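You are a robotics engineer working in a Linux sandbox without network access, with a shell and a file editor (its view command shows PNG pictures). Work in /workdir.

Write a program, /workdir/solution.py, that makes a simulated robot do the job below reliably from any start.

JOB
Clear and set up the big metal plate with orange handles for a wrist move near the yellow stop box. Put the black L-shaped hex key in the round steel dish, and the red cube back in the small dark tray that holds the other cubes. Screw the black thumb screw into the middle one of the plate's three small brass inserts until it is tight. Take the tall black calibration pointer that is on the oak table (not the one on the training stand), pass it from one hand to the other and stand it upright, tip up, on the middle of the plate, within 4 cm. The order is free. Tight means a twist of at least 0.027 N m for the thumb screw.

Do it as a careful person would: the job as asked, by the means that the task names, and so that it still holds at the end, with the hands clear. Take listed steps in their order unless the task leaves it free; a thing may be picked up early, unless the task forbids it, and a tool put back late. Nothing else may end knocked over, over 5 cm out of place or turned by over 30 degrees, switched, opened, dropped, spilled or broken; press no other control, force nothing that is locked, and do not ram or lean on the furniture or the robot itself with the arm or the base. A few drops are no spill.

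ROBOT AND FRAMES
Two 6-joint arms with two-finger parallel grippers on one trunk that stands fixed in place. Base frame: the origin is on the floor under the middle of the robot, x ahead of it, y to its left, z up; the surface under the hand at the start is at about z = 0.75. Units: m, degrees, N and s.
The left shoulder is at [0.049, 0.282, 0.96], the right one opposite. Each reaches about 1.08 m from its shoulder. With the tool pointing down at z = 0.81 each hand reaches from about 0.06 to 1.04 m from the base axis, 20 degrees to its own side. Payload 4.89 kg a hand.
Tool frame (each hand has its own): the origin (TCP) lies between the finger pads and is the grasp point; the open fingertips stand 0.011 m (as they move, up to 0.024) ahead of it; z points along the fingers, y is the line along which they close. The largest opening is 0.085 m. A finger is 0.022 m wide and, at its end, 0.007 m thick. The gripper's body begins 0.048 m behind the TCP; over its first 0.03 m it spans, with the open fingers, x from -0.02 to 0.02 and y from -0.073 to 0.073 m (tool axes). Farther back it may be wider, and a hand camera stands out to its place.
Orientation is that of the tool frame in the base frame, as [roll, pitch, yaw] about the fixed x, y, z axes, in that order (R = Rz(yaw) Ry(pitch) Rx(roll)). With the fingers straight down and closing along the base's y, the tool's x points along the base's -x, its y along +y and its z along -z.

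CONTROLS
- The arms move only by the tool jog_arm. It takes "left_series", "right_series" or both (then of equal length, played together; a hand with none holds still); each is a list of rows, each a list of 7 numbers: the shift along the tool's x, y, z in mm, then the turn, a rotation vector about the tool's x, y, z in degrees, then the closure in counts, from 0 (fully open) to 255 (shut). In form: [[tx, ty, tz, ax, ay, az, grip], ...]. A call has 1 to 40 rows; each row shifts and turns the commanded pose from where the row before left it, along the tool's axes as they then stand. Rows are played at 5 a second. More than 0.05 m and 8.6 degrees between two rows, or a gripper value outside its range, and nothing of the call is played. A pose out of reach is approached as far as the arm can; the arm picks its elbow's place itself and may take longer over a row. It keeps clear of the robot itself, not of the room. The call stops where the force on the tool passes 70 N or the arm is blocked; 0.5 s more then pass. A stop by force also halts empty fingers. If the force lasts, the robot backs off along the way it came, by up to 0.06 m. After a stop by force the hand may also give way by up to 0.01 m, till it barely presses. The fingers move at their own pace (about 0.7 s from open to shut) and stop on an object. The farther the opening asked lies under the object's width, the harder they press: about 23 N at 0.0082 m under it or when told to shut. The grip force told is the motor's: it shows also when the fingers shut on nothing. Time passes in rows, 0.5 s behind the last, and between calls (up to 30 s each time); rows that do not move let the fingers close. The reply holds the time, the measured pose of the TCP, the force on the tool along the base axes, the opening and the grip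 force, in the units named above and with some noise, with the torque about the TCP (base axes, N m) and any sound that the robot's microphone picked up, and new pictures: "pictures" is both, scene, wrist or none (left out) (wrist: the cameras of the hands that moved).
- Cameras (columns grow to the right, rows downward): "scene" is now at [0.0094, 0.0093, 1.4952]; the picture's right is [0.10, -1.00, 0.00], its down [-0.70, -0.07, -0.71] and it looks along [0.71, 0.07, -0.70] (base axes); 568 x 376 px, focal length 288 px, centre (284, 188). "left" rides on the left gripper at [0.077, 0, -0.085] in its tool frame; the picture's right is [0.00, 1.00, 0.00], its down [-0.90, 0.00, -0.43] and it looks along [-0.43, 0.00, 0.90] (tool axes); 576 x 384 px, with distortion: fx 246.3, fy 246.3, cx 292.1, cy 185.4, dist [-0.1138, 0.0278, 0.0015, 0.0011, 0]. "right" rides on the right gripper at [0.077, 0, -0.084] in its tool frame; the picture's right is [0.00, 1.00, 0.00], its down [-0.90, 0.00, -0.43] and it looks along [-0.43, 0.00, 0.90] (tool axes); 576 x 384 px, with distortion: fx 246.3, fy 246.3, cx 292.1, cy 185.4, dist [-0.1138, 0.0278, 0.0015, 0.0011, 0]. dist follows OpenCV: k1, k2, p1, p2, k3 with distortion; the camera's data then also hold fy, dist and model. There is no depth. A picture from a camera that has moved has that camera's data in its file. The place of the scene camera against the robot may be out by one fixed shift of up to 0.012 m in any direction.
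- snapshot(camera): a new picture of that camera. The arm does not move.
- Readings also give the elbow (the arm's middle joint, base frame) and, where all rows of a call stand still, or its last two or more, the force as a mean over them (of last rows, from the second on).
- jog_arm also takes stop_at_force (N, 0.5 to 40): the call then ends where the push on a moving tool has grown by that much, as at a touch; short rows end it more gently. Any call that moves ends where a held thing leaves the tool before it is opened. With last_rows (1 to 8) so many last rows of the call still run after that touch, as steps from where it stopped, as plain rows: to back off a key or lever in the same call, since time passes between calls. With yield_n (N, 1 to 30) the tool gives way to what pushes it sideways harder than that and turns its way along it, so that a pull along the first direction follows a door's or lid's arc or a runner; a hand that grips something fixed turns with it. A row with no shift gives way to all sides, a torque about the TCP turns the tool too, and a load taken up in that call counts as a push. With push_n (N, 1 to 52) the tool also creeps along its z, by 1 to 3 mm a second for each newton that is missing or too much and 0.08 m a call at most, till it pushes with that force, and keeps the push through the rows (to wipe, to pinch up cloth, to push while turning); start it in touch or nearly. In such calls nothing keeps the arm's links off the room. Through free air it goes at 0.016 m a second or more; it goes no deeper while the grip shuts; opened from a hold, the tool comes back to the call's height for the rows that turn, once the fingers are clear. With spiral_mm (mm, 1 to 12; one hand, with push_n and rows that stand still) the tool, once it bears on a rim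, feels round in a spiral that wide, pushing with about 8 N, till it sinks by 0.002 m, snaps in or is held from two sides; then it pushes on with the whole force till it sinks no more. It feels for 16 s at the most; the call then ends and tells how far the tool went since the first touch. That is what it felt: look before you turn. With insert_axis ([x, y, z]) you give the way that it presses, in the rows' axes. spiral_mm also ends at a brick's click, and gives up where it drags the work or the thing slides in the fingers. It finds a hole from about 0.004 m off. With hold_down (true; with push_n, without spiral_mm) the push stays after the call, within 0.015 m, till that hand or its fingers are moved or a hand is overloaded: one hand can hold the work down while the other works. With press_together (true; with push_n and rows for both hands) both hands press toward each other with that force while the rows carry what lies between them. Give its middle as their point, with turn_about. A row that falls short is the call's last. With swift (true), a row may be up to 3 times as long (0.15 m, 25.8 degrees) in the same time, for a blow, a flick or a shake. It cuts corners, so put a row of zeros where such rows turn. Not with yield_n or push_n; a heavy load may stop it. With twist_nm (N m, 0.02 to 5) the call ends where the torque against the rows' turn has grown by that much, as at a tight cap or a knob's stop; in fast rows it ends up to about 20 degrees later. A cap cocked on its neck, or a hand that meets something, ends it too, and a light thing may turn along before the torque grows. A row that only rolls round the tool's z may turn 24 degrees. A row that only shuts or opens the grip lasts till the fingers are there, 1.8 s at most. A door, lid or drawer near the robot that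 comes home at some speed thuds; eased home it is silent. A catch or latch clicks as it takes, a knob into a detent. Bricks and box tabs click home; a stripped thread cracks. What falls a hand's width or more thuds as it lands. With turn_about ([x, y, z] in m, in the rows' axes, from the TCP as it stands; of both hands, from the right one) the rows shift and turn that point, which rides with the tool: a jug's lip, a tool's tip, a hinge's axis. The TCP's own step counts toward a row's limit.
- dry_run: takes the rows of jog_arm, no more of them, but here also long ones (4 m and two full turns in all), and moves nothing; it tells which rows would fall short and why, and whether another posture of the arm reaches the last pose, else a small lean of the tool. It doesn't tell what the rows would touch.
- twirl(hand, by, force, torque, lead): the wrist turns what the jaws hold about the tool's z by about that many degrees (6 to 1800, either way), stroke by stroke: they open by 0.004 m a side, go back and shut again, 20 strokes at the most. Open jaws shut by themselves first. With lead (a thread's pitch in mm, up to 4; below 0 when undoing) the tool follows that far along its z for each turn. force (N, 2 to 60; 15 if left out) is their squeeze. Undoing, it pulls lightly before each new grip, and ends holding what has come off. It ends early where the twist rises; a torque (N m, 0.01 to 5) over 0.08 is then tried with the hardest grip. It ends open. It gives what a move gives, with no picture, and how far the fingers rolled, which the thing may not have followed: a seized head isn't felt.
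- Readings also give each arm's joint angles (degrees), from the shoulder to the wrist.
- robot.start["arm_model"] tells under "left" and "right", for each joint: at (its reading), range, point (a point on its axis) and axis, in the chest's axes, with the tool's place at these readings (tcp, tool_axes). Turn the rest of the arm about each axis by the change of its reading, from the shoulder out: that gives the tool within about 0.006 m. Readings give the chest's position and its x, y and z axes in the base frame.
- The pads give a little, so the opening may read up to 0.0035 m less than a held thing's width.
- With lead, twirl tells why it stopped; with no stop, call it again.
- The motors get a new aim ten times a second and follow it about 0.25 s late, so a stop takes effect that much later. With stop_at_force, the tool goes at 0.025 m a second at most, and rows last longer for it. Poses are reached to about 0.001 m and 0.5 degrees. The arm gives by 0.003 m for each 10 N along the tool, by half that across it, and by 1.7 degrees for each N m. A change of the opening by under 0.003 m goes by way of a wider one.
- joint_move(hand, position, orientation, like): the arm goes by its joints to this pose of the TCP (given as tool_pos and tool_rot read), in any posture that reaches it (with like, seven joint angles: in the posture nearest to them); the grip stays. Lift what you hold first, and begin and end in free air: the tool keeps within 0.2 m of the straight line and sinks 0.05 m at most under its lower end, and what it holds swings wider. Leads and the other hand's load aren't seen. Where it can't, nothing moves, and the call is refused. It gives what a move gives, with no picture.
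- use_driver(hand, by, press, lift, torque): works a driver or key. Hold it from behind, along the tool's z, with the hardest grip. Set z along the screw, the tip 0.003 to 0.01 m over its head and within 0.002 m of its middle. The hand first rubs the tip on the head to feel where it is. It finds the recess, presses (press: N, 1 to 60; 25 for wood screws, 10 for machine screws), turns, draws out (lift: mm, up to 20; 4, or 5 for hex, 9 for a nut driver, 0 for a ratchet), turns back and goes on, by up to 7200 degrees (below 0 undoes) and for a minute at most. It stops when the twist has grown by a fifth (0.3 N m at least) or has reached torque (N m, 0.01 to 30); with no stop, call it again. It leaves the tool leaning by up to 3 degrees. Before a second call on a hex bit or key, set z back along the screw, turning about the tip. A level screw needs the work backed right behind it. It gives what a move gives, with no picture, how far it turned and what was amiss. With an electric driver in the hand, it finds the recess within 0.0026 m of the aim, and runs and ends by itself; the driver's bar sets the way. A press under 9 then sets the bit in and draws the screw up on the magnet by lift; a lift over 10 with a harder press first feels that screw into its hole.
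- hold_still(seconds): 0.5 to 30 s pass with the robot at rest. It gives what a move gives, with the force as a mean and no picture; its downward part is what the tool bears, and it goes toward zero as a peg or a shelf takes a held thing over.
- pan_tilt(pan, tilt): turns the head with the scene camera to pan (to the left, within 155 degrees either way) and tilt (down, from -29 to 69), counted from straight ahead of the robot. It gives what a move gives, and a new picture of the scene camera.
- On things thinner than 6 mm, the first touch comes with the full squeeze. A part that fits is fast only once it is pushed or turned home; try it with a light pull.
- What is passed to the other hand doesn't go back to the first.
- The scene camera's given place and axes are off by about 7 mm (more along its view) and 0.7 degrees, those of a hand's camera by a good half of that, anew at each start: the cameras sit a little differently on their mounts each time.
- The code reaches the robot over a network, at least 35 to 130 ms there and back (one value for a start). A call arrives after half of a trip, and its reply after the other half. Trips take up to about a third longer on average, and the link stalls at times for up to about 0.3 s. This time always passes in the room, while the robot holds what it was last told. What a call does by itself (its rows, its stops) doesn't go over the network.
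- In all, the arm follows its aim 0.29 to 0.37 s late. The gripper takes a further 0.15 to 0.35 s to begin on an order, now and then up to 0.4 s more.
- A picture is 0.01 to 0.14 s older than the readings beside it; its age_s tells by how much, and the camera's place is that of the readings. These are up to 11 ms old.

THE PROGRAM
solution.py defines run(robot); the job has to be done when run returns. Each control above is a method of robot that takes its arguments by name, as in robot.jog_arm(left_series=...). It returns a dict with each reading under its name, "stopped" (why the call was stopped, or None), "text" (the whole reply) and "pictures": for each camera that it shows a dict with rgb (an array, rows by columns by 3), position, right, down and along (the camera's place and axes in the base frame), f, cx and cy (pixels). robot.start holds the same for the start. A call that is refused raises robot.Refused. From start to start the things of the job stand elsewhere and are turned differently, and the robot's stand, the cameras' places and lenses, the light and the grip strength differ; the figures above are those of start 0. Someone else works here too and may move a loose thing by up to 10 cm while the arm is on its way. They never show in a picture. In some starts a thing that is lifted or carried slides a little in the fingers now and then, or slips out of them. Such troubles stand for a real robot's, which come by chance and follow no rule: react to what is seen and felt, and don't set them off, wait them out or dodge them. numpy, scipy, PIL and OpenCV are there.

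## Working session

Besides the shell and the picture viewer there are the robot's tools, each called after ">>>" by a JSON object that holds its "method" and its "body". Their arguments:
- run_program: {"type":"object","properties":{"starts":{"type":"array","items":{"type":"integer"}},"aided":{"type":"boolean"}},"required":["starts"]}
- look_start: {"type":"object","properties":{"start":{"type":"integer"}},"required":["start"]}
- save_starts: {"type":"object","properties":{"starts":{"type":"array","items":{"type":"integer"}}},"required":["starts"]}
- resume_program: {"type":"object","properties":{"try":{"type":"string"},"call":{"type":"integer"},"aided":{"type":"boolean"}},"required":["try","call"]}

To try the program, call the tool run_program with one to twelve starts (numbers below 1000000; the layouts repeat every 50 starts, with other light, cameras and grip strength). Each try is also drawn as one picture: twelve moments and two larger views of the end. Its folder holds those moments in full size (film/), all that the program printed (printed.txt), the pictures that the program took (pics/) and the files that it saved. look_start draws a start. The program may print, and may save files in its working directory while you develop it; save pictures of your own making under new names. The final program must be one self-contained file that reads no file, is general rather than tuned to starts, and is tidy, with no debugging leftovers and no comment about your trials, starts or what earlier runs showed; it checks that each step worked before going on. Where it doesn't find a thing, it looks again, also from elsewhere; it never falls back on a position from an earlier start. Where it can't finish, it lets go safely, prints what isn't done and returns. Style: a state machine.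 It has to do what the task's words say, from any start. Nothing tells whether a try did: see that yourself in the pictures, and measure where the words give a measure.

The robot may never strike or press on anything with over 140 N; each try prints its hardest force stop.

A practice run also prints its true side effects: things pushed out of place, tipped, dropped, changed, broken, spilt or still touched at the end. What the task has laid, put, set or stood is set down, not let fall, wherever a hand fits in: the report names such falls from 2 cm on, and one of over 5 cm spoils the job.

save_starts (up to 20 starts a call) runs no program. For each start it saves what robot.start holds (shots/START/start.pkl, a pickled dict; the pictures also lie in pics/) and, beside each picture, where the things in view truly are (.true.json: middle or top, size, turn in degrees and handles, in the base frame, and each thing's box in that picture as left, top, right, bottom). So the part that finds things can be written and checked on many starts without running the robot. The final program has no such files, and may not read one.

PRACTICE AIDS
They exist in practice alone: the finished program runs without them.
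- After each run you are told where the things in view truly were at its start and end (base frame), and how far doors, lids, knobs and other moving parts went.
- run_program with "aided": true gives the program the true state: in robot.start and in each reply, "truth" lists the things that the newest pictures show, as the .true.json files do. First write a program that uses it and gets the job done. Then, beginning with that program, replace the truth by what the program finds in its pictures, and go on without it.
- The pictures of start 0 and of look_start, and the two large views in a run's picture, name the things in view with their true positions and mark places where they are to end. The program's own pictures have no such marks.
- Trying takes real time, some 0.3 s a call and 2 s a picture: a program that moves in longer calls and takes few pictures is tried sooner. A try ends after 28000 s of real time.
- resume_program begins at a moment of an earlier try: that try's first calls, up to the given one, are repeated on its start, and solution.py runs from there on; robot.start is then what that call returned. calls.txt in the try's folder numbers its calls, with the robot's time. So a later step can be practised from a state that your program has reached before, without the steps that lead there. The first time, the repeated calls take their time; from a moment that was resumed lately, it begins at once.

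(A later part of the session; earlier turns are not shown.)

```bash
cd /workdir; ls; ls dev dev/src; wc -l dev/src/*; ls runs 2>/dev/null | tail -20; cat dev/lg.sh; cat dev/build.py
```

```text
dev
pics
runs
shots
solution.py
start0
dev:
base.py
build.py
cover.py
crop.py
dbg.py
e1.py
e2.py
e3.py
e4.py
e5.py
e6.py
e7.py
ed.py
geo.py
harness.py
kin.py
lg.sh
logview.py
lv.py
m.png
m1.png
m2.png
mock.py
mosaic.py
o1.txt
o2.txt
src
src_013
sv.py
t1.py
t2.py
t3.py
t_head.py
t_ik.py
t_wrist.py
tab.py
vt.py
zoom.py

dev/src:
a_geometry.py
b_shapes.py
c_vision.py
d_scene.py
e_arm.py
f_hand.py
g_job.py
  115 dev/src/a_geometry.py
  126 dev/src/b_shapes.py
  238 dev/src/c_vision.py
  126 dev/src/d_scene.py
  121 dev/src/e_arm.py
  359 dev/src/f_hand.py
  573 dev/src/g_job.py
 1658 total
013_start6
013_start7
013_start8
013_start9
014_start10
014_start14
014_start15
014_start16
014_start8
014_start9
015_start17
015_start18
015_start19
015_start6
016_start50
016_start51
016_start52
016_start53
016_start54
016_start55
#!/bin/bash
# lg.sh run t0 t1 [all]
f=$(ls /workdir/runs/$1*/log.txt | head -1); [ -f /workdir/runs/$1/log.txt ] && f=/workdir/runs/$1/log.txt
if [ -n "$4" ]; then awk -v a=$2 -v b=$3 '$1>=a && $1<=b' $f | sed 's/jog_arm //; s/  */ /g; s/stop_at_force/saf/' | cut -c1-${W:-170}
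else awk -v a=$2 -v b=$3 '$1>=a && $1<=b' $f | grep -v -E "jog_arm|STATE CHOOSE|slots|pan_tilt" | sed 's/  */ /g' | cut -c1-${W:-150}; fi
import sys,glob
src=[open(f).read().rstrip('\n') for f in sorted(glob.glob('/workdir/dev/src/[a-z]_*.py'))]
text='\n\n\n'.join(src)+'\n'
if len(sys.argv)>1:
    text+='\n\n'+open('/workdir/dev/harness.py').read().replace('OPTIONS = {}','OPTIONS = dict('+', '.join(sys.argv[2:])+')')
open('/workdir/solution.py','w').write(text)
print(text.count('\n'),'lines')
```

```bash
cd /workdir; cat dev/src/a_geometry* dev/src/b_shapes* dev/src/c_vision*
```

```text
"""Clears the fixture plate and sets it up for a wrist move.

The hex key goes into the dish, the red cube into the tray, the pointer from hand to hand onto
the middle of the plate and the thumb screw into the middle insert. Things are found by fitting
their known shapes to the pictures, and moves are checked against a model of arms and table.
Lengths are in metres and angles in degrees, except that shapes are drawn up in millimetres.
"""
import copy
import enum
import itertools
from dataclasses import dataclass, replace

import cv2
import numpy as np
from scipy import ndimage
from scipy.optimize import least_squares
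from scipy.spatial.distance import cdist
from scipy.spatial.transform import Rotation


class Setback(Exception):
    """A step did not work out; the state machine recovers and tries again."""


# ------------------------------------------------------------------------------------ geometry

UP = np.array([0.0, 0.0, 1.0])
norm, inverse = np.linalg.norm, np.linalg.inv


def frame(position=(0, 0, 0), yaw=0.0, pitch=0.0, roll=0.0):
    """Rigid transform as a 4 x 4 matrix; arrays of arguments give a stack of them."""
    angles = np.stack(np.broadcast_arrays(roll, pitch, yaw), axis=-1)
    result = np.tile(np.eye(4), angles.shape[:-1] + (1, 1))
    result[..., :3, :3] = Rotation.from_euler("xyz", angles, degrees=True).as_matrix()
    result[..., :3, 3] = position
    return result


def carry(transform, points):
    """Points of a frame, expressed in that frame's parent."""
    points = np.asarray(points, float)
    if transform.ndim == 2:
        return points @ transform[:3, :3].T + transform[:3, 3]
    return points @ transform[:, :3, :3].transpose(0, 2, 1) + transform[:, None, :3, 3]


FREE = np.eye(6)   # twists: shifts of a millimetre along x, y, z and turns of a degree about them
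LEVEL, ON_GROUND = FREE[[0, 1, 2, 5]], FREE[[0, 1, 5]]


def twisted(pose, twist):
    result = frame(pose[:3, 3] + twist[:3] / 1000)
    result[:3, :3] = Rotation.from_rotvec(twist[3:], degrees=True).as_matrix() @ pose[:3, :3]
    return result


def wrap(angle):
    return (angle + 180) % 360 - 180


def heading(vector):
    return np.degrees(np.arctan2(vector[1], vector[0]))


def compass(yaw):
    """Level unit vector with this heading."""
    return np.array([np.cos(np.radians(yaw)), np.sin(np.radians(yaw)), 0.0])


def grid(xs, ys):
    return np.stack(np.meshgrid(xs, ys, indexing="ij"), axis=-1).reshape(-1, 2)


def box(xs, ys, zs):
    return np.array(list(itertools.product(xs, ys, zs))) / 1000


def rod(start, end, radius, end_radius=None, sides=20):
    """Corners of a prism or cone between two points."""
    start, end = np.array(start, float), np.array(end, float)
    axis = (end - start) / norm(end - start)
    first = np.cross(axis, UP) if abs(axis[2]) < 0.9 else np.array([1.0, 0.0, 0.0])
    angles = np.arange(sides) * 2 * np.pi / sides
    ring = np.outer(np.cos(angles), first) + np.outer(np.sin(angles), np.cross(axis, first))
    return np.vstack([start + radius * ring, end + (end_radius or radius) * ring]) / 1000


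def border(flat_parts, parts, spacing, gap):
    """Samples the outline that convex parts have together in a flat picture of them.

    Gives the points on the parts, their outward normals in the picture and their parts' numbers.
    """
    flat_parts = [flat.astype(np.float32) for flat in flat_parts]
    hulls = [cv2.convexHull(flat, returnPoints=False)[:, 0] for flat in flat_parts]
    points, normals, owners = [], [], []
    for number, (part, flat, hull) in enumerate(zip(parts, flat_parts, hulls)):
        ring = np.append(hull, hull[0])
        sides = np.diff(flat[ring], axis=0)
        way = np.append(0, np.cumsum(norm(sides, axis=1)))
        count = int(np.clip(way[-1] / spacing, 12, 90))
        at = (np.arange(count) + 0.5) * way[-1] / count
        side = sides[np.searchsorted(way, at) - 1]
        normal = side[:, ::-1] * [1, -1] / norm(side, axis=1, keepdims=True)
        both = np.hstack([part, flat])[ring]
        samples = np.column_stack([np.interp(at, way, column) for column in both.T])
        others = [flat_parts[i][hulls[i]] for i in range(len(parts)) if i != number]
        free = [all(cv2.pointPolygonTest(other, tuple(spot), False) < 0 for other in others)
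                for spot in samples[:, 3:] + gap * normal]
        points.append(samples[free, :3])
        normals.append(normal[free])
        owners.append(np.full(sum(free), number))
    return np.vstack(points), np.vstack(normals), np.concatenate(owners)


# -------------------------------------------------------------------------------------- things

TABLE_TOP = 0.75
PLATE_HEIGHT = 0.032
PLATE_HALF = np.array([0.249, 0.398])
INSERT_ROW = np.array([-0.178, -0.063, PLATE_HEIGHT])   # the middle insert, in the plate's frame
INSERT_SPACING = 0.08
DISH_FLOOR, DISH_RADIUS = 0.014, 0.074
TRAY_FLOOR, TRAY_INNER_HALF = 0.003, np.array([0.039, 0.058])
CUBE_SIDE = 0.03
SCREWED_IN_HEIGHT = 0.022


class Thing:
    """A rigid thing made of convex parts, and where it was last seen.

    `seen` are the parts that stand out in `tint`, `solid` those that a hand can run into.
    `stances` names the ways it can rest, each as (pitch, roll, yaws that look different).
    `sure` is the least score of a fit that counts as a sighting. `loose` are the ways in which a
    fit may move it when it has fallen onto something and lies propped up.
    """

    def __init__(self, name, tint, seen, solid=None, stances=None, sure=0.62, loose=None):
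        self.name, self.tint, self.seen, self.sure, self.loose = name, tint, seen, sure, loose
        self.solid = solid or seen
        self.stances = stances or {"upright": (0, 0, [0])}
        self.pose, self.stance, self.propped = None, "upright", False
        self.middle = np.zeros(3)   # the point of it that is put on a goal
        self.ambiguous = False      # it looks much the same in all its stances

    @property
    def position(self):
        return self.pose[:3, 3]

    @property
    def top(self):
        """The direction, in its own frame, that points up when it rests in its stance."""
        return self.resting(self.stance)[2, :3]

    def resting(self, stance):
        """Its pose when it rests in this stance at the origin."""
        pitch, roll, _ = self.stances[stance]
        tipped = frame(pitch=pitch, roll=roll)
        return frame(-carry(tipped, np.vstack(self.solid))[:, 2].min() * UP) @ tipped

    def parts(self):
        return [] if self.pose is None else [carry(self.pose, part) for part in self.solid]

    def bonus(self, view, pose):
        """Evidence for a pose that the outline does not give."""
        return 0.0


class Screw(Thing):
    """Only the knob is dark; the steel shank shows as a streak that is unlike both its sides."""

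    def bonus(self, view, pose):
        heights, radii = np.array([[-10, -13, -17, -19, -21], [6, 6, 2, 2, 2]])[..., None] / 1000
        sight = (view.pose - pose)[:3, 3]
        across = np.cross(pose[:3, 2], sight)
        offsets = radii * [-1, 1, -0.6, 0, 0.6] + [-0.003, 0.003, 0, 0, 0]
        pixels = view.project(carry(pose, heights * UP)[:, None] + offsets[..., None] * across / norm(across))
        knob = [carry(pose, self.seen[0])] if sight @ pose[:3, 2] > 0 else []
        shown = np.isfinite(view.sample(view.masked(view.tints["dark"], knob), pixels[:, 2:]))
        colours = np.stack([view.sample(view.rgb[..., i], pixels) for i in range(3)], axis=-1) + 20
        unlike = np.abs(np.log(colours[:, 2:, None] / colours[:, None, :2])).max(axis=3).min(axis=2)
        streak = np.nan_to_num(unlike * shown).max(axis=1)[shown.any(axis=1)]
        return 0.06 * ((streak / 0.3).clip(0, 1) - 0.6).sum()


def make_things():
    def turns(span, step):
        return np.arange(0, span, step)

    corners = list(itertools.product((-237, 237), (-229, 229)))
    handles = [box((x - 11, x + 11), np.add(y, ys), zs) for x, y in corners
               for ys, zs in [((-58, 58), (57, 71)), ((-67, -48), (32, 62)), ((48, 67), (32, 62))]]
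    posts = [box((x - 11, x + 11), (y - 68, y + 68), (32, 71)) for x, y in corners]
    stop_box = box((-208, -136), (171, 243), (62, 96))
    cord = box((-205, -140), (259, 440), (32, 42))
    plate = Thing("plate", "vivid", [stop_box] + handles,
                  [box((-249, 249), (-398, 398), (0, 32)), box((-208, -136), (171, 259), (32, 100)),
                   rod((-172, 207, 96), (-172, 207, 132), 22), cord] + posts,
                  {"upright": (0, 0, turns(360, 2))})
    wall = [carry(frame(yaw=yaw), box((62, 75), (-19, 19), (0, 42))) for yaw in turns(360, 30)]
    dish = Thing("dish", "steel", [rod((0, 0, 41), (0, 0, 42), 75.3, sides=48)], wall)
    tray = Thing("tray", "dark", [box((-42, 42), (-61, 61), (0, 16))],
                 [box((-42, 42), (-61, 61), (0, 16)), box((-35, 35), (-54, 54), (3, 33))],
                 {"upright": (0, 0, turns(180, 6))})
    arms = [rod((-56, 0, 0), (28, 0, 0), 2.9, sides=6), rod((36, 8, 0), (36, 33, 0), 2.9, sides=6)]
    bend = np.vstack([arms[0][6:], arms[1][:6], rod((33, 2, 0), (34, 3, 0), 2.9, sides=6)])
    key = Thing("hex key", "dark", arms + [bend], None,
                {"upright": (0, 0, turns(360, 5)), "flipped": (0, 180, turns(360, 5))}, sure=0.72, loose=FREE)
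    key.middle = np.array([-0.01, 0.0165, 0])
    cube = Thing("red cube", "red", [box(*[(-15, 15)] * 3)], None,
                 {"upright": (0, 0, turns(90, 15))}, sure=0.45, loose=LEVEL)
    knob = rod((0, 0, -6.5), (0, 0, 6.5), 11.7)
    screw = Screw("thumb screw", "dark", [knob],
                  [knob, rod((0, 0, -15), (0, 0, -6.5), 6), rod((0, 0, -22.5), (0, 0, -15), 2)],
                  {"upright": (0, 0, [0]), "head down": (180, 0, [0]),
                   "lying": (90, 0, turns(360, 20)), "leaning": (58.8, 0, turns(360, 30))})
    screw.ambiguous = True
    stem = np.vstack([rod((0, 0, 6), (0, 0, 122), 7.2), rod((0, 0, 122), (0, 0, 137), 7.2, 1)])
    pointer = Thing("pointer", "dark", [box((-28, 28), (-28, 28), (0, 6)), stem], None,
                    {"upright": (0, 0, turns(90, 10)), "lying": (100.5, 0, turns(360, 5))}, loose=FREE)
    return plate, dish, tray, key, cube, screw, pointer


def finger_reach(opening):
    """How far the fingertips stand ahead of the TCP."""
    return np.interp(opening, [0.02, 0.031, 0.052, 0.07, 0.085], [24, 23.3, 20.5, 16, 11]) / 1000


def finger_parts(opening):
    """Pads, fingers and links of a gripper as six-sided solids in the tool frame."""
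    inner, tip = 500 * opening, 1000 * finger_reach(opening)
    sections = [[(11, inner, inner + 6.5, tip), (11, inner, inner + 6.5, tip - 6)],
                [(11, inner, inner + 12.5, tip - 6), (12, inner, inner + 18, tip - 38)],
                [(16, inner, inner + 22, tip - 42), (20, 6 + inner / 5, 58 + inner / 3, -66)]]
    return [np.vstack([box((-x, x), (side * near, side * far), [z]) for x, near, far, z in pair])
            for side in (1, -1) for pair in sections]


PALM = box((-22, 22), (-36, 36), (-80, -58))


# -------------------------------------------------------------------------------------- vision

def camera_pose(picture):
    pose = np.eye(4)
    pose[:3] = np.column_stack([picture[key] for key in ("right", "down", "along", "position")])
    return pose


class View:
    """A picture without its lens distortion. In each of its tints one kind of thing is dark."""

    def __init__(self, picture, pose, covers=()):
        self.lens = np.array([[picture["f"], 0, picture["cx"]],
                              [0, picture.get("fy", picture["f"]), picture["cy"]], [0, 0, 1.0]])
        rgb = np.ascontiguousarray(picture["rgb"][..., :3])
        if picture.get("dist") is not None:
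            rgb = cv2.undistort(rgb, self.lens, np.array(picture["dist"], float))
        self.covers = list(covers)
        self.stand_at(pose)
        self.rgb = cv2.GaussianBlur(rgb.astype(np.float32), (0, 0), 0.6)
        red, green, blue = (self.rgb + 8).transpose(2, 0, 1)
        pale = (self.rgb.min(axis=2) + 8) / (self.rgb.max(axis=2) + 8)
        self.tints = {"dark": red,
                      "red": np.clip(np.maximum(green, blue) / red, 0.3, 0.75) - 0.2,
                      "vivid": np.minimum(pale, 0.45),
                      "steel": np.clip((red - blue) / (red + 20), 0.15, 0.4)}

    def stand_at(self, pose):
        self.pose, self.matrix = pose, self.lens @ inverse(pose)[:3]

    def project(self, points):
        image = np.asarray(points) @ self.matrix[:, :3].T + self.matrix[:, 3]
        return image[..., :2] / np.maximum(image[..., 2:], 0.01)

    def scale(self, point):
        """Pixels to a metre at this point."""
        return self.lens[0, 0] / norm(point - self.pose[:3, 3])

    def masked(self, image, covers=()):
        """A copy of an image with NaN where the fingers or other known parts are in the way."""
        hidden = np.zeros(image.shape, np.uint8)
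        for part in self.covers + list(covers):
            if (part @ self.matrix[2, :3] + self.matrix[2, 3]).max() > 0.01:
                hull = cv2.convexHull(np.round(self.project(part)).astype(np.int32))
                cv2.fillConvexPoly(hidden, hull, 1)
        return np.where(cv2.dilate(hidden, np.ones((5, 5), np.uint8)), np.nan, image)

    @staticmethod
    def sample(image, pixels, order=1):
        return ndimage.map_coordinates(image, np.moveaxis(pixels[..., ::-1], -1, 0), order=order,
                                       cval=np.nan)


def contrast(inner, outer):
    """1 where the inside is at most half as bright as the outside, 0 where they are alike."""
    return np.clip(2 * (outer - inner) / outer, -0.5, 1)


def search(view, image, thing, spots, variety):
    """Rough poses of a thing that rests on one of the ground spots, the likeliest first.

    Up to `variety` differently turned ones are given for one place and stance.
    """
    guesses = []
    for stance, (_, _, yaws) in thing.stances.items():
        rest = thing.resting(stance)
        parts = [carry(rest, part) for part in thing.seen]
        anchor = parts[0].mean(axis=0)
        halves = np.array([min(cv2.minAreaRect(1000 * part[:, :2].astype(np.float32))[1]) / 2000
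                           for part in parts])
        centres = spots + anchor[2] * UP
        middle = view.sample(image, view.project(centres), 0)
        centres, middle = centres[np.isfinite(middle)], middle[np.isfinite(middle)]
        if not len(centres):
            continue
        gap = (2.5 / view.scale(np.median(centres, axis=0)) + 0.002
               + 0.3 * min(np.ptp(parts[0][:, 2]), 0.03))
        ring = np.array([compass(yaw) for yaw in range(0, 360, 45)]) * (1.5 * halves[0] + gap)
        around = view.sample(image, view.project(centres[:, None] + ring), 0)
        promise = np.nan_to_num(contrast(middle[:, None], around), nan=0.5).mean(axis=1)
        centres = centres[np.argsort(-promise)[:min((promise > 0.3).sum(), 60000 // len(yaws))]]

        points, normals, owners = border([1000 * part[:, :2] for part in parts], parts, 15, 4)
        points[:, 2] = [parts[owner][:, 2].mean() for owner in owners]
        outward = np.pad(normals, ((0, 0), (0, 1)))
        probes = np.stack([points - outward * np.minimum(halves[owners], gap)[:, None],
                           points + outward * gap]) - anchor
        for yaw in yaws:
            places = centres[:, None, None] + carry(frame(yaw=yaw), probes)
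            inner, outer = view.sample(image, view.project(places), 0).transpose(1, 0, 2)
            scores = np.nan_to_num(contrast(inner, outer), nan=0.3).mean(axis=1)
            guesses += [(scores[i], stance, centres[i], frame(centres[i], yaw) @ frame(-anchor) @ rest)
                        for i in np.argsort(-scores)[:12] if scores[i] > 0.35]
    chosen = []
    for _, stance, centre, pose in sorted(guesses, key=lambda guess: -guess[0]):
        rivals = [other for other in chosen if other[0] == stance]
        likeness = [pose[:3, :2].ravel() @ other[2][:3, :2].ravel()
                    for other in rivals if norm(centre - other[1]) < 0.025]
        if len(rivals) < variety + 4 and len(likeness) < variety and max(likeness, default=0) < 1.85:
            chosen.append((stance, centre, pose))
    return [(stance, pose) for stance, _, pose in chosen]


def edges(view, image, thing, pose, reach):
    """Outline points of a thing, and how far out and how strong the edge found at each is."""
    parts = [carry(pose, part) for part in thing.seen]
    points, normals, owners = border([view.project(part) for part in parts], parts, 3, 2)
    steps = np.arange(-reach - 2.5, reach + 2.6, 0.5)
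    pixels = view.project(points)
    profiles = view.sample(image, pixels[:, None] + steps[:, None] * normals[:, None])
    visible = np.isfinite(profiles[:, np.abs(steps) <= 3]).all(axis=1)
    windows = np.lib.stride_tricks.sliding_window_view(profiles[visible], 11, axis=1)
    steps = steps[5:-5]
    strength = np.nan_to_num(contrast(windows[..., :6].min(axis=2), windows[..., 5:].max(axis=2)))
    slope = np.nan_to_num(windows[..., 6] - windows[..., 4]).clip(0) * strength.clip(0) ** 2
    best = (slope * np.exp(-0.5 * (steps / reach) ** 2)).argmax(axis=1)
    weights = slope ** 2 * (np.abs(steps - steps[best, None]) <= 1) + 1e-12
    shifts = weights @ steps / weights.sum(axis=1)
    return (points[visible], normals[visible], owners[visible], shifts,
            strength[np.arange(len(best)), best].clip(0), visible.mean())


def fit(sights, thing, pose, freedoms, slack=0.008, in_sight=0.85):
    """Slides a thing's outline onto the edges in some (view, image) pairs; gives pose and score.

    `freedoms` are the twists by which the thing can move. The score suffers where less than the
    share `in_sight` of the outline can be seen.
    """
    scale = sights[0][0].scale(pose[:3, 3])
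    for reach in np.round([max(3, slack * scale), max(3, slack * scale / 2), 3, 3]):
        rows = []
        for view, image in sights:
            points, normals, _, shifts, strength, _ = edges(view, image, thing, pose, reach)
            own, before = carry(inverse(pose), points), view.project(points)
            moved = np.array([view.project(carry(twisted(pose, twist), own)) for twist in freedoms])
            rows.append((((moved - before) * normals).sum(axis=2).T, shifts, strength))
        slopes, shifts, strength = map(np.concatenate, zip(*rows))
        change = np.zeros(len(freedoms))
        for _ in range(6):
            weights = strength ** 2 / (1 + ((slopes @ change - shifts) / (reach / 3)) ** 2)
            change = np.linalg.solve(slopes.T * weights @ slopes + 0.03 * np.eye(len(freedoms)),
                                     slopes.T * weights @ shifts)
        pose = twisted(pose, change @ freedoms)
    return pose, np.mean([match(*sight, thing, pose, in_sight) for sight in sights])


def match(view, image, thing, pose, in_sight):
    """How well the outline of a thing, and that of its worst part, lie on edges: from 0 to 1."""
    points, _, owners, shifts, strength, share = edges(view, image, thing, pose, 3)
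    if len(points) < 8:
        return 0.0
    size = np.ptp(np.vstack(thing.seen), axis=0).max()
    tolerance = 1.5 + view.scale(pose[:3, 3]) * (0.0003 + 0.01 * size)
    agreement = strength * np.exp(-(shifts / tolerance) ** 2)
    each = [agreement[owners == owner].mean() for owner in set(owners) if (owners == owner).sum() > 7]
    score = 0.7 * agreement.mean() + 0.3 * min(each, default=agreement.mean())
    return score * min(1.0, share / in_sight)


def brass_map(view, spots):
    """How much yellower than its surroundings the plate is at each spot of a patch."""
    red, _, blue = view.rgb.transpose(2, 0, 1)
    yellow = (red - blue) / (cv2.blur(red, (15, 15)) + 20)
    values = view.sample(view.masked(yellow), view.project(spots))
    return np.nan_to_num(values - np.median(values[np.isfinite(values)])) if np.isfinite(
        values).any() else np.zeros(values.shape)


def patch(centre, yaw, half, step):
    """Square of level points around a centre, as rows and columns."""
    offsets = np.arange(-half, half + step / 2, step)
    flat = np.pad(grid(offsets, offsets), ((0, 0), (0, 1)))
    return carry(frame(centre, yaw), flat).reshape(len(offsets), len(offsets), 3)


def colourfulness(view, centre):
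    """How strongly coloured the picture is about a point, from 0 to 1."""
    pixels = view.project(patch(centre, 0, 0.008, 0.002))
    vividness = (view.rgb.max(axis=2) - view.rgb.min(axis=2)) / (view.rgb.max(axis=2) + 30)
    return np.nan_to_num(view.sample(vividness, pixels), nan=0.3).mean()


def find_insert_row(view, plate):
    """The middle one of three brass rings in a row, near where the plate's pose puts it."""
    spots = patch(carry(plate, INSERT_ROW), heading(plate[:, 0]), 0.06, 0.002)
    rings = []
    for place in (-1, 0, 1):
        brass = ndimage.gaussian_filter(brass_map(view, spots + place * INSERT_SPACING * plate[:3, 1]), 1)
        spot = brass - ndimage.grey_opening(brass, 9)
        rings.append(ndimage.maximum_filter(spot, 5) if place else spot)
    score = np.min(rings, axis=0)
    return spots.reshape(-1, 3)[score.argmax()] if score.max() > 0.06 else None


def find_ring(view, guess):
    """Pixel of the dark bore of the brass ring near a point, or None."""
    spots = patch(guess, 0, 0.022, 0.0005)
    brass = brass_map(view, spots)
    blob = ndimage.gaussian_filter(brass, 5) - ndimage.gaussian_filter(brass, 12)
    blob[norm(spots - guess, axis=2) > 0.016] = 0
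    if blob.max() < 0.04:
        return None
    centre = spots.reshape(-1, 3)[blob.argmax()]
    light = view.sample(view.masked(view.tints["dark"]), view.project(spots))
    for radius in (0.0045, 0.004, 0.004):
        inside = norm(spots - centre, axis=2) < radius
        bore = (np.percentile(light[inside], 60) - light[inside]).clip(0)
        if not bore.max() > 0.15 * light[inside].max():
            return None
        centre = bore @ spots[inside] / bore.sum()
    return view.project(centre)


def adjust(sightings, names, row, yaw):
    """Solves for the hand cameras' mounts and the row of inserts from rings seen in many views.

    A sighting is (camera name, view, ring number, pixel). Gives each camera's correction, the middle
    insert, the plate's yaw and the sightings' errors in pixels.
    """
    def unpack(x):
        mounts = {name: frame(x[6 * i:6 * i + 3] * 0.004, *x[6 * i + 3:6 * i + 6] * 0.5)
                  for i, name in enumerate(names)}
        return mounts, row + x[-5:-2] * [0.02, 0.02, 0.001], yaw + 3 * x[-2], INSERT_SPACING + x[-1] * 0.002

    def errors(x):
        mounts, middle, turn, spacing = unpack(x)
        result = []
        for name, view, number, pixel in sightings:
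            point = middle + number * spacing * compass(turn + 90)
            image = view.lens @ carry(inverse(view.pose @ mounts[name]), point)
            result.append(image[:2] / image[2] - pixel)
        return np.array(result)

    best = least_squares(lambda x: np.append(errors(x) / 0.4, x), np.zeros(6 * len(names) + 5),
                         loss="soft_l1").x
    return *unpack(best)[:3], norm(errors(best), axis=1)
```

```bash
cd /workdir; cat dev/src/d_scene* dev/src/e_arm*
```

```text
# --------------------------------------------------------------------------------------- scene

WORK_AREA = np.array([[-0.72, -0.66], [0.249, 0.398]])   # the plate and the table before it
BESIDE_WORK_AREA = [box((-260, 500), (-1400, -430), (0, 240)),
                    box((-800, -260), (-1400, -690), (0, 200))]
FAINT, CLEAR = 0.42, 0.88   # scores of a fit that is just worth following, and of a doubtless one
TRUNK = [box((-400, 165), (-600, 600), (0, 815)), box((-400, 70), (-80, 80), (0, 1700))]


class Scene:
    """What is known of the table and the things on it."""

    def __init__(self):
        self.things = make_things()
        self.plate, self.dish, self.tray, self.key, self.cube, self.screw, self.pointer = self.things

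    @property
    def table(self):
        return TABLE_TOP if self.plate.pose is None else self.plate.position[2]

    @property
    def insert(self):
        return carry(self.plate.pose, INSERT_ROW)

    @staticmethod
    def within(thing, spots, half):
        """Which spots lie in a rectangle, or a circle, about a thing's middle."""
        spots = np.atleast_2d(spots)[:, :2]
        if thing.pose is None:
            return np.zeros(len(spots), bool)
        local = (spots - thing.position[:2]) @ thing.pose[:2, :2]
        return (np.abs(local) < half).all(axis=1) if np.ndim(half) else norm(local, axis=1) < half

    def ground(self, spots):
        """The points of table, plate, dish or tray that lie under these spots."""
        heights = np.select([self.within(self.plate, spots, PLATE_HALF),
                             self.within(self.dish, spots, DISH_RADIUS),
                             self.within(self.tray, spots, TRAY_INNER_HALF)],
                            [PLATE_HEIGHT, DISH_FLOOR, TRAY_FLOOR], 0.0)
        return np.column_stack([np.atleast_2d(spots)[:, :2], self.table + heights])

    def in_work_area(self, spots):
        local = (spots[:, :2] - self.plate.position[:2]) @ self.plate.pose[:2, :2]
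        beside = (local[:, 0] > -PLATE_HALF[0]) & (local[:, 1] < -PLATE_HALF[1])
        return ((local > WORK_AREA[0]) & (local < WORK_AREA[1])).all(axis=1) & ~beside

    def places(self, thing, near, radius):
        """Ground spots on which to look for a thing."""
        step = 0.006 if thing in (self.plate, self.dish, self.tray) else 0.003
        offsets = np.arange(-radius, radius, step)
        spots = near[:2] + grid(offsets, offsets)
        if thing is not self.plate:
            spots = spots[self.in_work_area(spots)]
        if thing in (self.dish, self.tray):
            spots = spots[~self.within(self.plate, spots, PLATE_HALF + 0.03)]
        if thing in (self.plate, self.dish, self.tray):
            return np.column_stack([spots, np.full(len(spots), self.table)])
        return self.ground(spots)

    def image(self, view, thing):
        """A view in the thing's tint, without the other things that could be taken for it."""
        others = {self.plate: [], self.cube: [],
                  self.dish: [self.tray, self.pointer, self.screw, self.cube]}.get(
            thing, [self.tray, self.pointer, self.screw, self.key, self.cube])
        covers = [part for other in others if other is not thing for part in other.parts()]
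        if thing is not self.plate:
            covers += self.plate.parts()[0 if thing is self.dish else 1:]
        return view.masked(view.tints[thing.tint], covers)

    def spot(self, views, thing, near, radius):
        """Looks for a thing around a point, and notes its likeliest pose; gives the score of that.

        A single view tells little about height, so a thing that seems propped up needs more views.
        """
        sights = [(view, self.image(view, thing)) for view in views]
        spots, fits = self.places(thing, near, radius), []
        for stance, guess in search(*sights[0], thing, spots, 3 * len(views)):
            pose, score = fit(sights, thing, guess, ON_GROUND)
            score += np.mean([thing.bonus(view, pose) for view in views])
            fits.append((score, pose, stance, False))
        fits.sort(key=lambda found: -found[0])
        if fits and fits[0][0] < CLEAR and thing.loose is not None and views[0].scale(near) > 700:
            for (_, guess, stance, _), share in itertools.product(fits[:4], (0.03, 0.1, 0.17)):
                nearer = frame(share * (views[0].pose - guess)[:3, 3]) @ guess
                pose, score = fit(sights, thing, nearer, thing.loose, 0.012)
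                if self.is_propped(thing, stance, pose):
                    fits.append((score - 0.08, pose, stance, True))
        score, *best = max(fits, key=lambda found: found[0], default=[0])
        if score > FAINT:
            thing.pose, thing.stance, thing.propped = best
        return score

    def is_propped(self, thing, stance, pose):
        """Whether a pose is clearly higher than the stance's own, by as much as things near allow."""
        own = np.vstack(thing.solid)
        points = carry(pose, own)
        rises = points[:, 2] - carry(thing.resting(stance), own)[:, 2] - self.ground(points)[:, 2].min()
        return 0.008 < rises.max() < 0.09 and -0.008 < points[:, 2].min() - self.table < 0.08

    def track(self, view, thing):
        """Whether a thing is still about where it was; sharpens its pose if so."""
        pose, score = fit([(view, self.image(view, thing))], thing, thing.pose, ON_GROUND, 0.004, 0.4)
        if score > FAINT:
            thing.pose = pose
        return score > FAINT

    def is_free(self, spot, thing):
        """Whether there is level ground all round a spot, with nothing but this thing near."""
        ring = self.ground([spot + 0.06 * compass(yaw) for yaw in range(0, 360, 45)])
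        posts = self.posts([thing])
        return np.ptp(ring[:, 2]) == 0 and gaps(spot, posts[posts[:, -1] > spot[2] + 0.002]) > 0.065

    def posts(self, without=()):
        """Everything in the way as upright boxes: middle, cosine, sine, half sizes and top."""
        parts = TRUNK + [box((0, 2000), (-2000, 2000), [1000 * self.table])]
        if self.plate.pose is not None:
            parts += [carry(self.plate.pose, part) for part in BESIDE_WORK_AREA]
        parts += [part for thing in self.things if thing not in without for part in thing.parts()]
        posts = []
        for part in parts:
            middle, size, angle = cv2.minAreaRect(1000 * part[:, :2].astype(np.float32))
            posts.append([*np.divide(middle, 1000), *compass(angle)[:2], *np.divide(size, 2000),
                          part[:, 2].max()])
        return np.array(posts)


# ---------------------------------------------------------------------------------------- arms
# A tool pose is (x, y, z, yaw, lean): the fingers close along a level line, and lean from straight
# down towards the heading `yaw`. At a positive lean the camera is under the hand.

MARGIN = 0.025   # the room that a move keeps wherever it can
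HAND_BALLS = np.array([[0, 0, -90, 42], [0, 0, -140, 46], [82, 0, -98, 23], [50, 0, -112, 22],
                       [-40, 0, -92, 24], [-40, 0, -122, 24]]) / 1000   # middle and radius


def tool_frame(pose):
    pose = np.asarray(pose, float)
    return frame(pose[..., :3], pose[..., 3], 180 - pose[..., 4])


def tool_pose(tool):
    lean = np.degrees(np.arctan2(-tool[2, 0], -tool[2, 2]))
    return np.array([*tool[:3, 3], heading(tool[:, 1]) - 90, lean])


def shifted(pose, shift):
    return pose + np.append(shift, [0, 0])


def raised(pose, height):
    return shifted(pose, height * UP)


def backed(pose, distance):
    return shifted(pose, -distance * tool_frame(pose)[:3, 2])


def aimed(point, yaw, lean, offset):
    """The tool pose that has a point at this offset in its own frame."""
    pose = np.array([*point, yaw, lean])
    return shifted(pose, -tool_frame(pose)[:3, :3] @ offset)


def steps(corners, stride, turn=7.5):
    """Poses along straight legs between corners, each within one row of the one before."""
    poses = []
    for start, end in zip(corners, corners[1:]):
        count = int(np.ceil(max(norm(end[:3] - start[:3]) / stride, norm(end[3:] - start[3:]) / turn)))
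        poses += list(np.linspace(start, end, count + 1)[1:])
    return poses or [corners[-1]]


def gaps(points, posts):
    """How far each point is from the nearest post."""
    x, y, z = np.moveaxis(points[..., None].astype(np.float32), -2, 0)
    middle_x, middle_y, cosine, sine, half_x, half_y, top = posts.astype(np.float32).T
    along = np.abs((x - middle_x) * cosine + (y - middle_y) * sine) - half_x
    across = np.abs((y - middle_y) * cosine - (x - middle_x) * sine) - half_y
    return np.maximum(np.maximum(along, across), z - top).min(axis=-1)


def squeeze(room, least=0.001):
    """The cost of having only this much room at some poses."""
    if room.min() < least:
        return np.inf
    return 10 * (MARGIN - room).clip(0).sum() + 200 * (0.003 - room).clip(0).sum()


def cheapest(options, surcharge):
    """The best of some (cost, option) pairs, or None. Surcharges are only worked out as needed."""
    best, lowest = None, np.inf
    for cost, option in sorted(options, key=lambda pair: pair[0]):
        if cost >= lowest:
            break
        cost += surcharge(option)
        if cost < lowest:
            best, lowest = option, cost
    return best


class Arm:
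    """Where an arm's links are for given frames of its tool, with the elbow up."""

    def __init__(self, start, side):
        model = start["arm_model"][side]
        points, axes = np.array(model["point"]), np.array(model["axis"])
        self.sign = 1 if side == "left" else -1
        self.base = points[0] @ np.array(start["chest axes"]) + start["chest position"]
        self.upper, self.fore = norm(np.cross(points[[3, 4]] - points[[1, 3]], axes[1]), axis=1)
        self.offset = abs((points[5] - points[0]) @ axes[1])
        self.wrist = abs((points[6] - points[5]) @ axes[5])
        self.flange = abs((model["tcp"] - points[5]) @ axes[6])

    def solve(self, tools):
        """Gives the slack in the joints (as a length), the tool's roll, its yaw and balls of the arm.

        The yaw is counted so that a turn from one to another stays in the last joint's range.
        """
        fingers, back = tools[:, :3, 2], -tools[:, :3, 0]
        centre = tools[:, :3, 3] - self.flange * fingers
        radius = norm((centre - self.base)[:, :2], axis=1)
        swing = (heading((centre - self.base).T)
                 + self.sign * np.degrees(np.arcsin((self.offset / radius).clip(max=1))))
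        ahead, across = frame(yaw=swing)[:, :3, :2].transpose(2, 0, 1)
        link = np.cross(across, fingers)
        spread = norm(link, axis=1)
        link /= -spread[:, None]
        roll = np.degrees(np.arctan2((np.cross(back, link) * fingers).sum(axis=1),
                                     (back * link).sum(axis=1)))
        inward = -self.sign * self.offset * across
        wrist = centre - self.wrist * link - inward
        span = norm(wrist - self.base, axis=1, keepdims=True)
        along = (span ** 2 + self.upper ** 2 - self.fore ** 2) / (2 * span)
        aside = np.sqrt((self.upper ** 2 - along ** 2).clip(0))
        line = (wrist - self.base) / span
        elbow = self.base + along * line + aside * np.cross(line, across)

        forearm = [elbow + share * (wrist - elbow) for share in np.linspace(1, 0, 6)]
        upper_arm = [self.base + inward + share * (elbow - self.base) for share in (0.4, 0.7, 1)]
        links = np.stack(forearm + upper_arm + [wrist + inward, centre], axis=1)
        hand = carry(tools, HAND_BALLS[:, :3])
        radii = np.append([0.05] * 5 + [0.065] * 4 + [0.055] * 2, HAND_BALLS[:, 3])
        folded = norm(hand[:, :, None] - links[:, None, :5], axis=-1) - HAND_BALLS[:, 3:] - 0.036
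        slack = np.min([2.5 * (self.upper + self.fore - 0.01 - span[:, 0]), span[:, 0] - 0.17,
                        radius - 0.23, 0.0025 * (171 - np.abs(roll)), 0.4 * (spread - 0.52),
                        folded.min(axis=(1, 2))], axis=0)
        return slack, swing + roll, np.concatenate([links, hand], axis=1), radii
```

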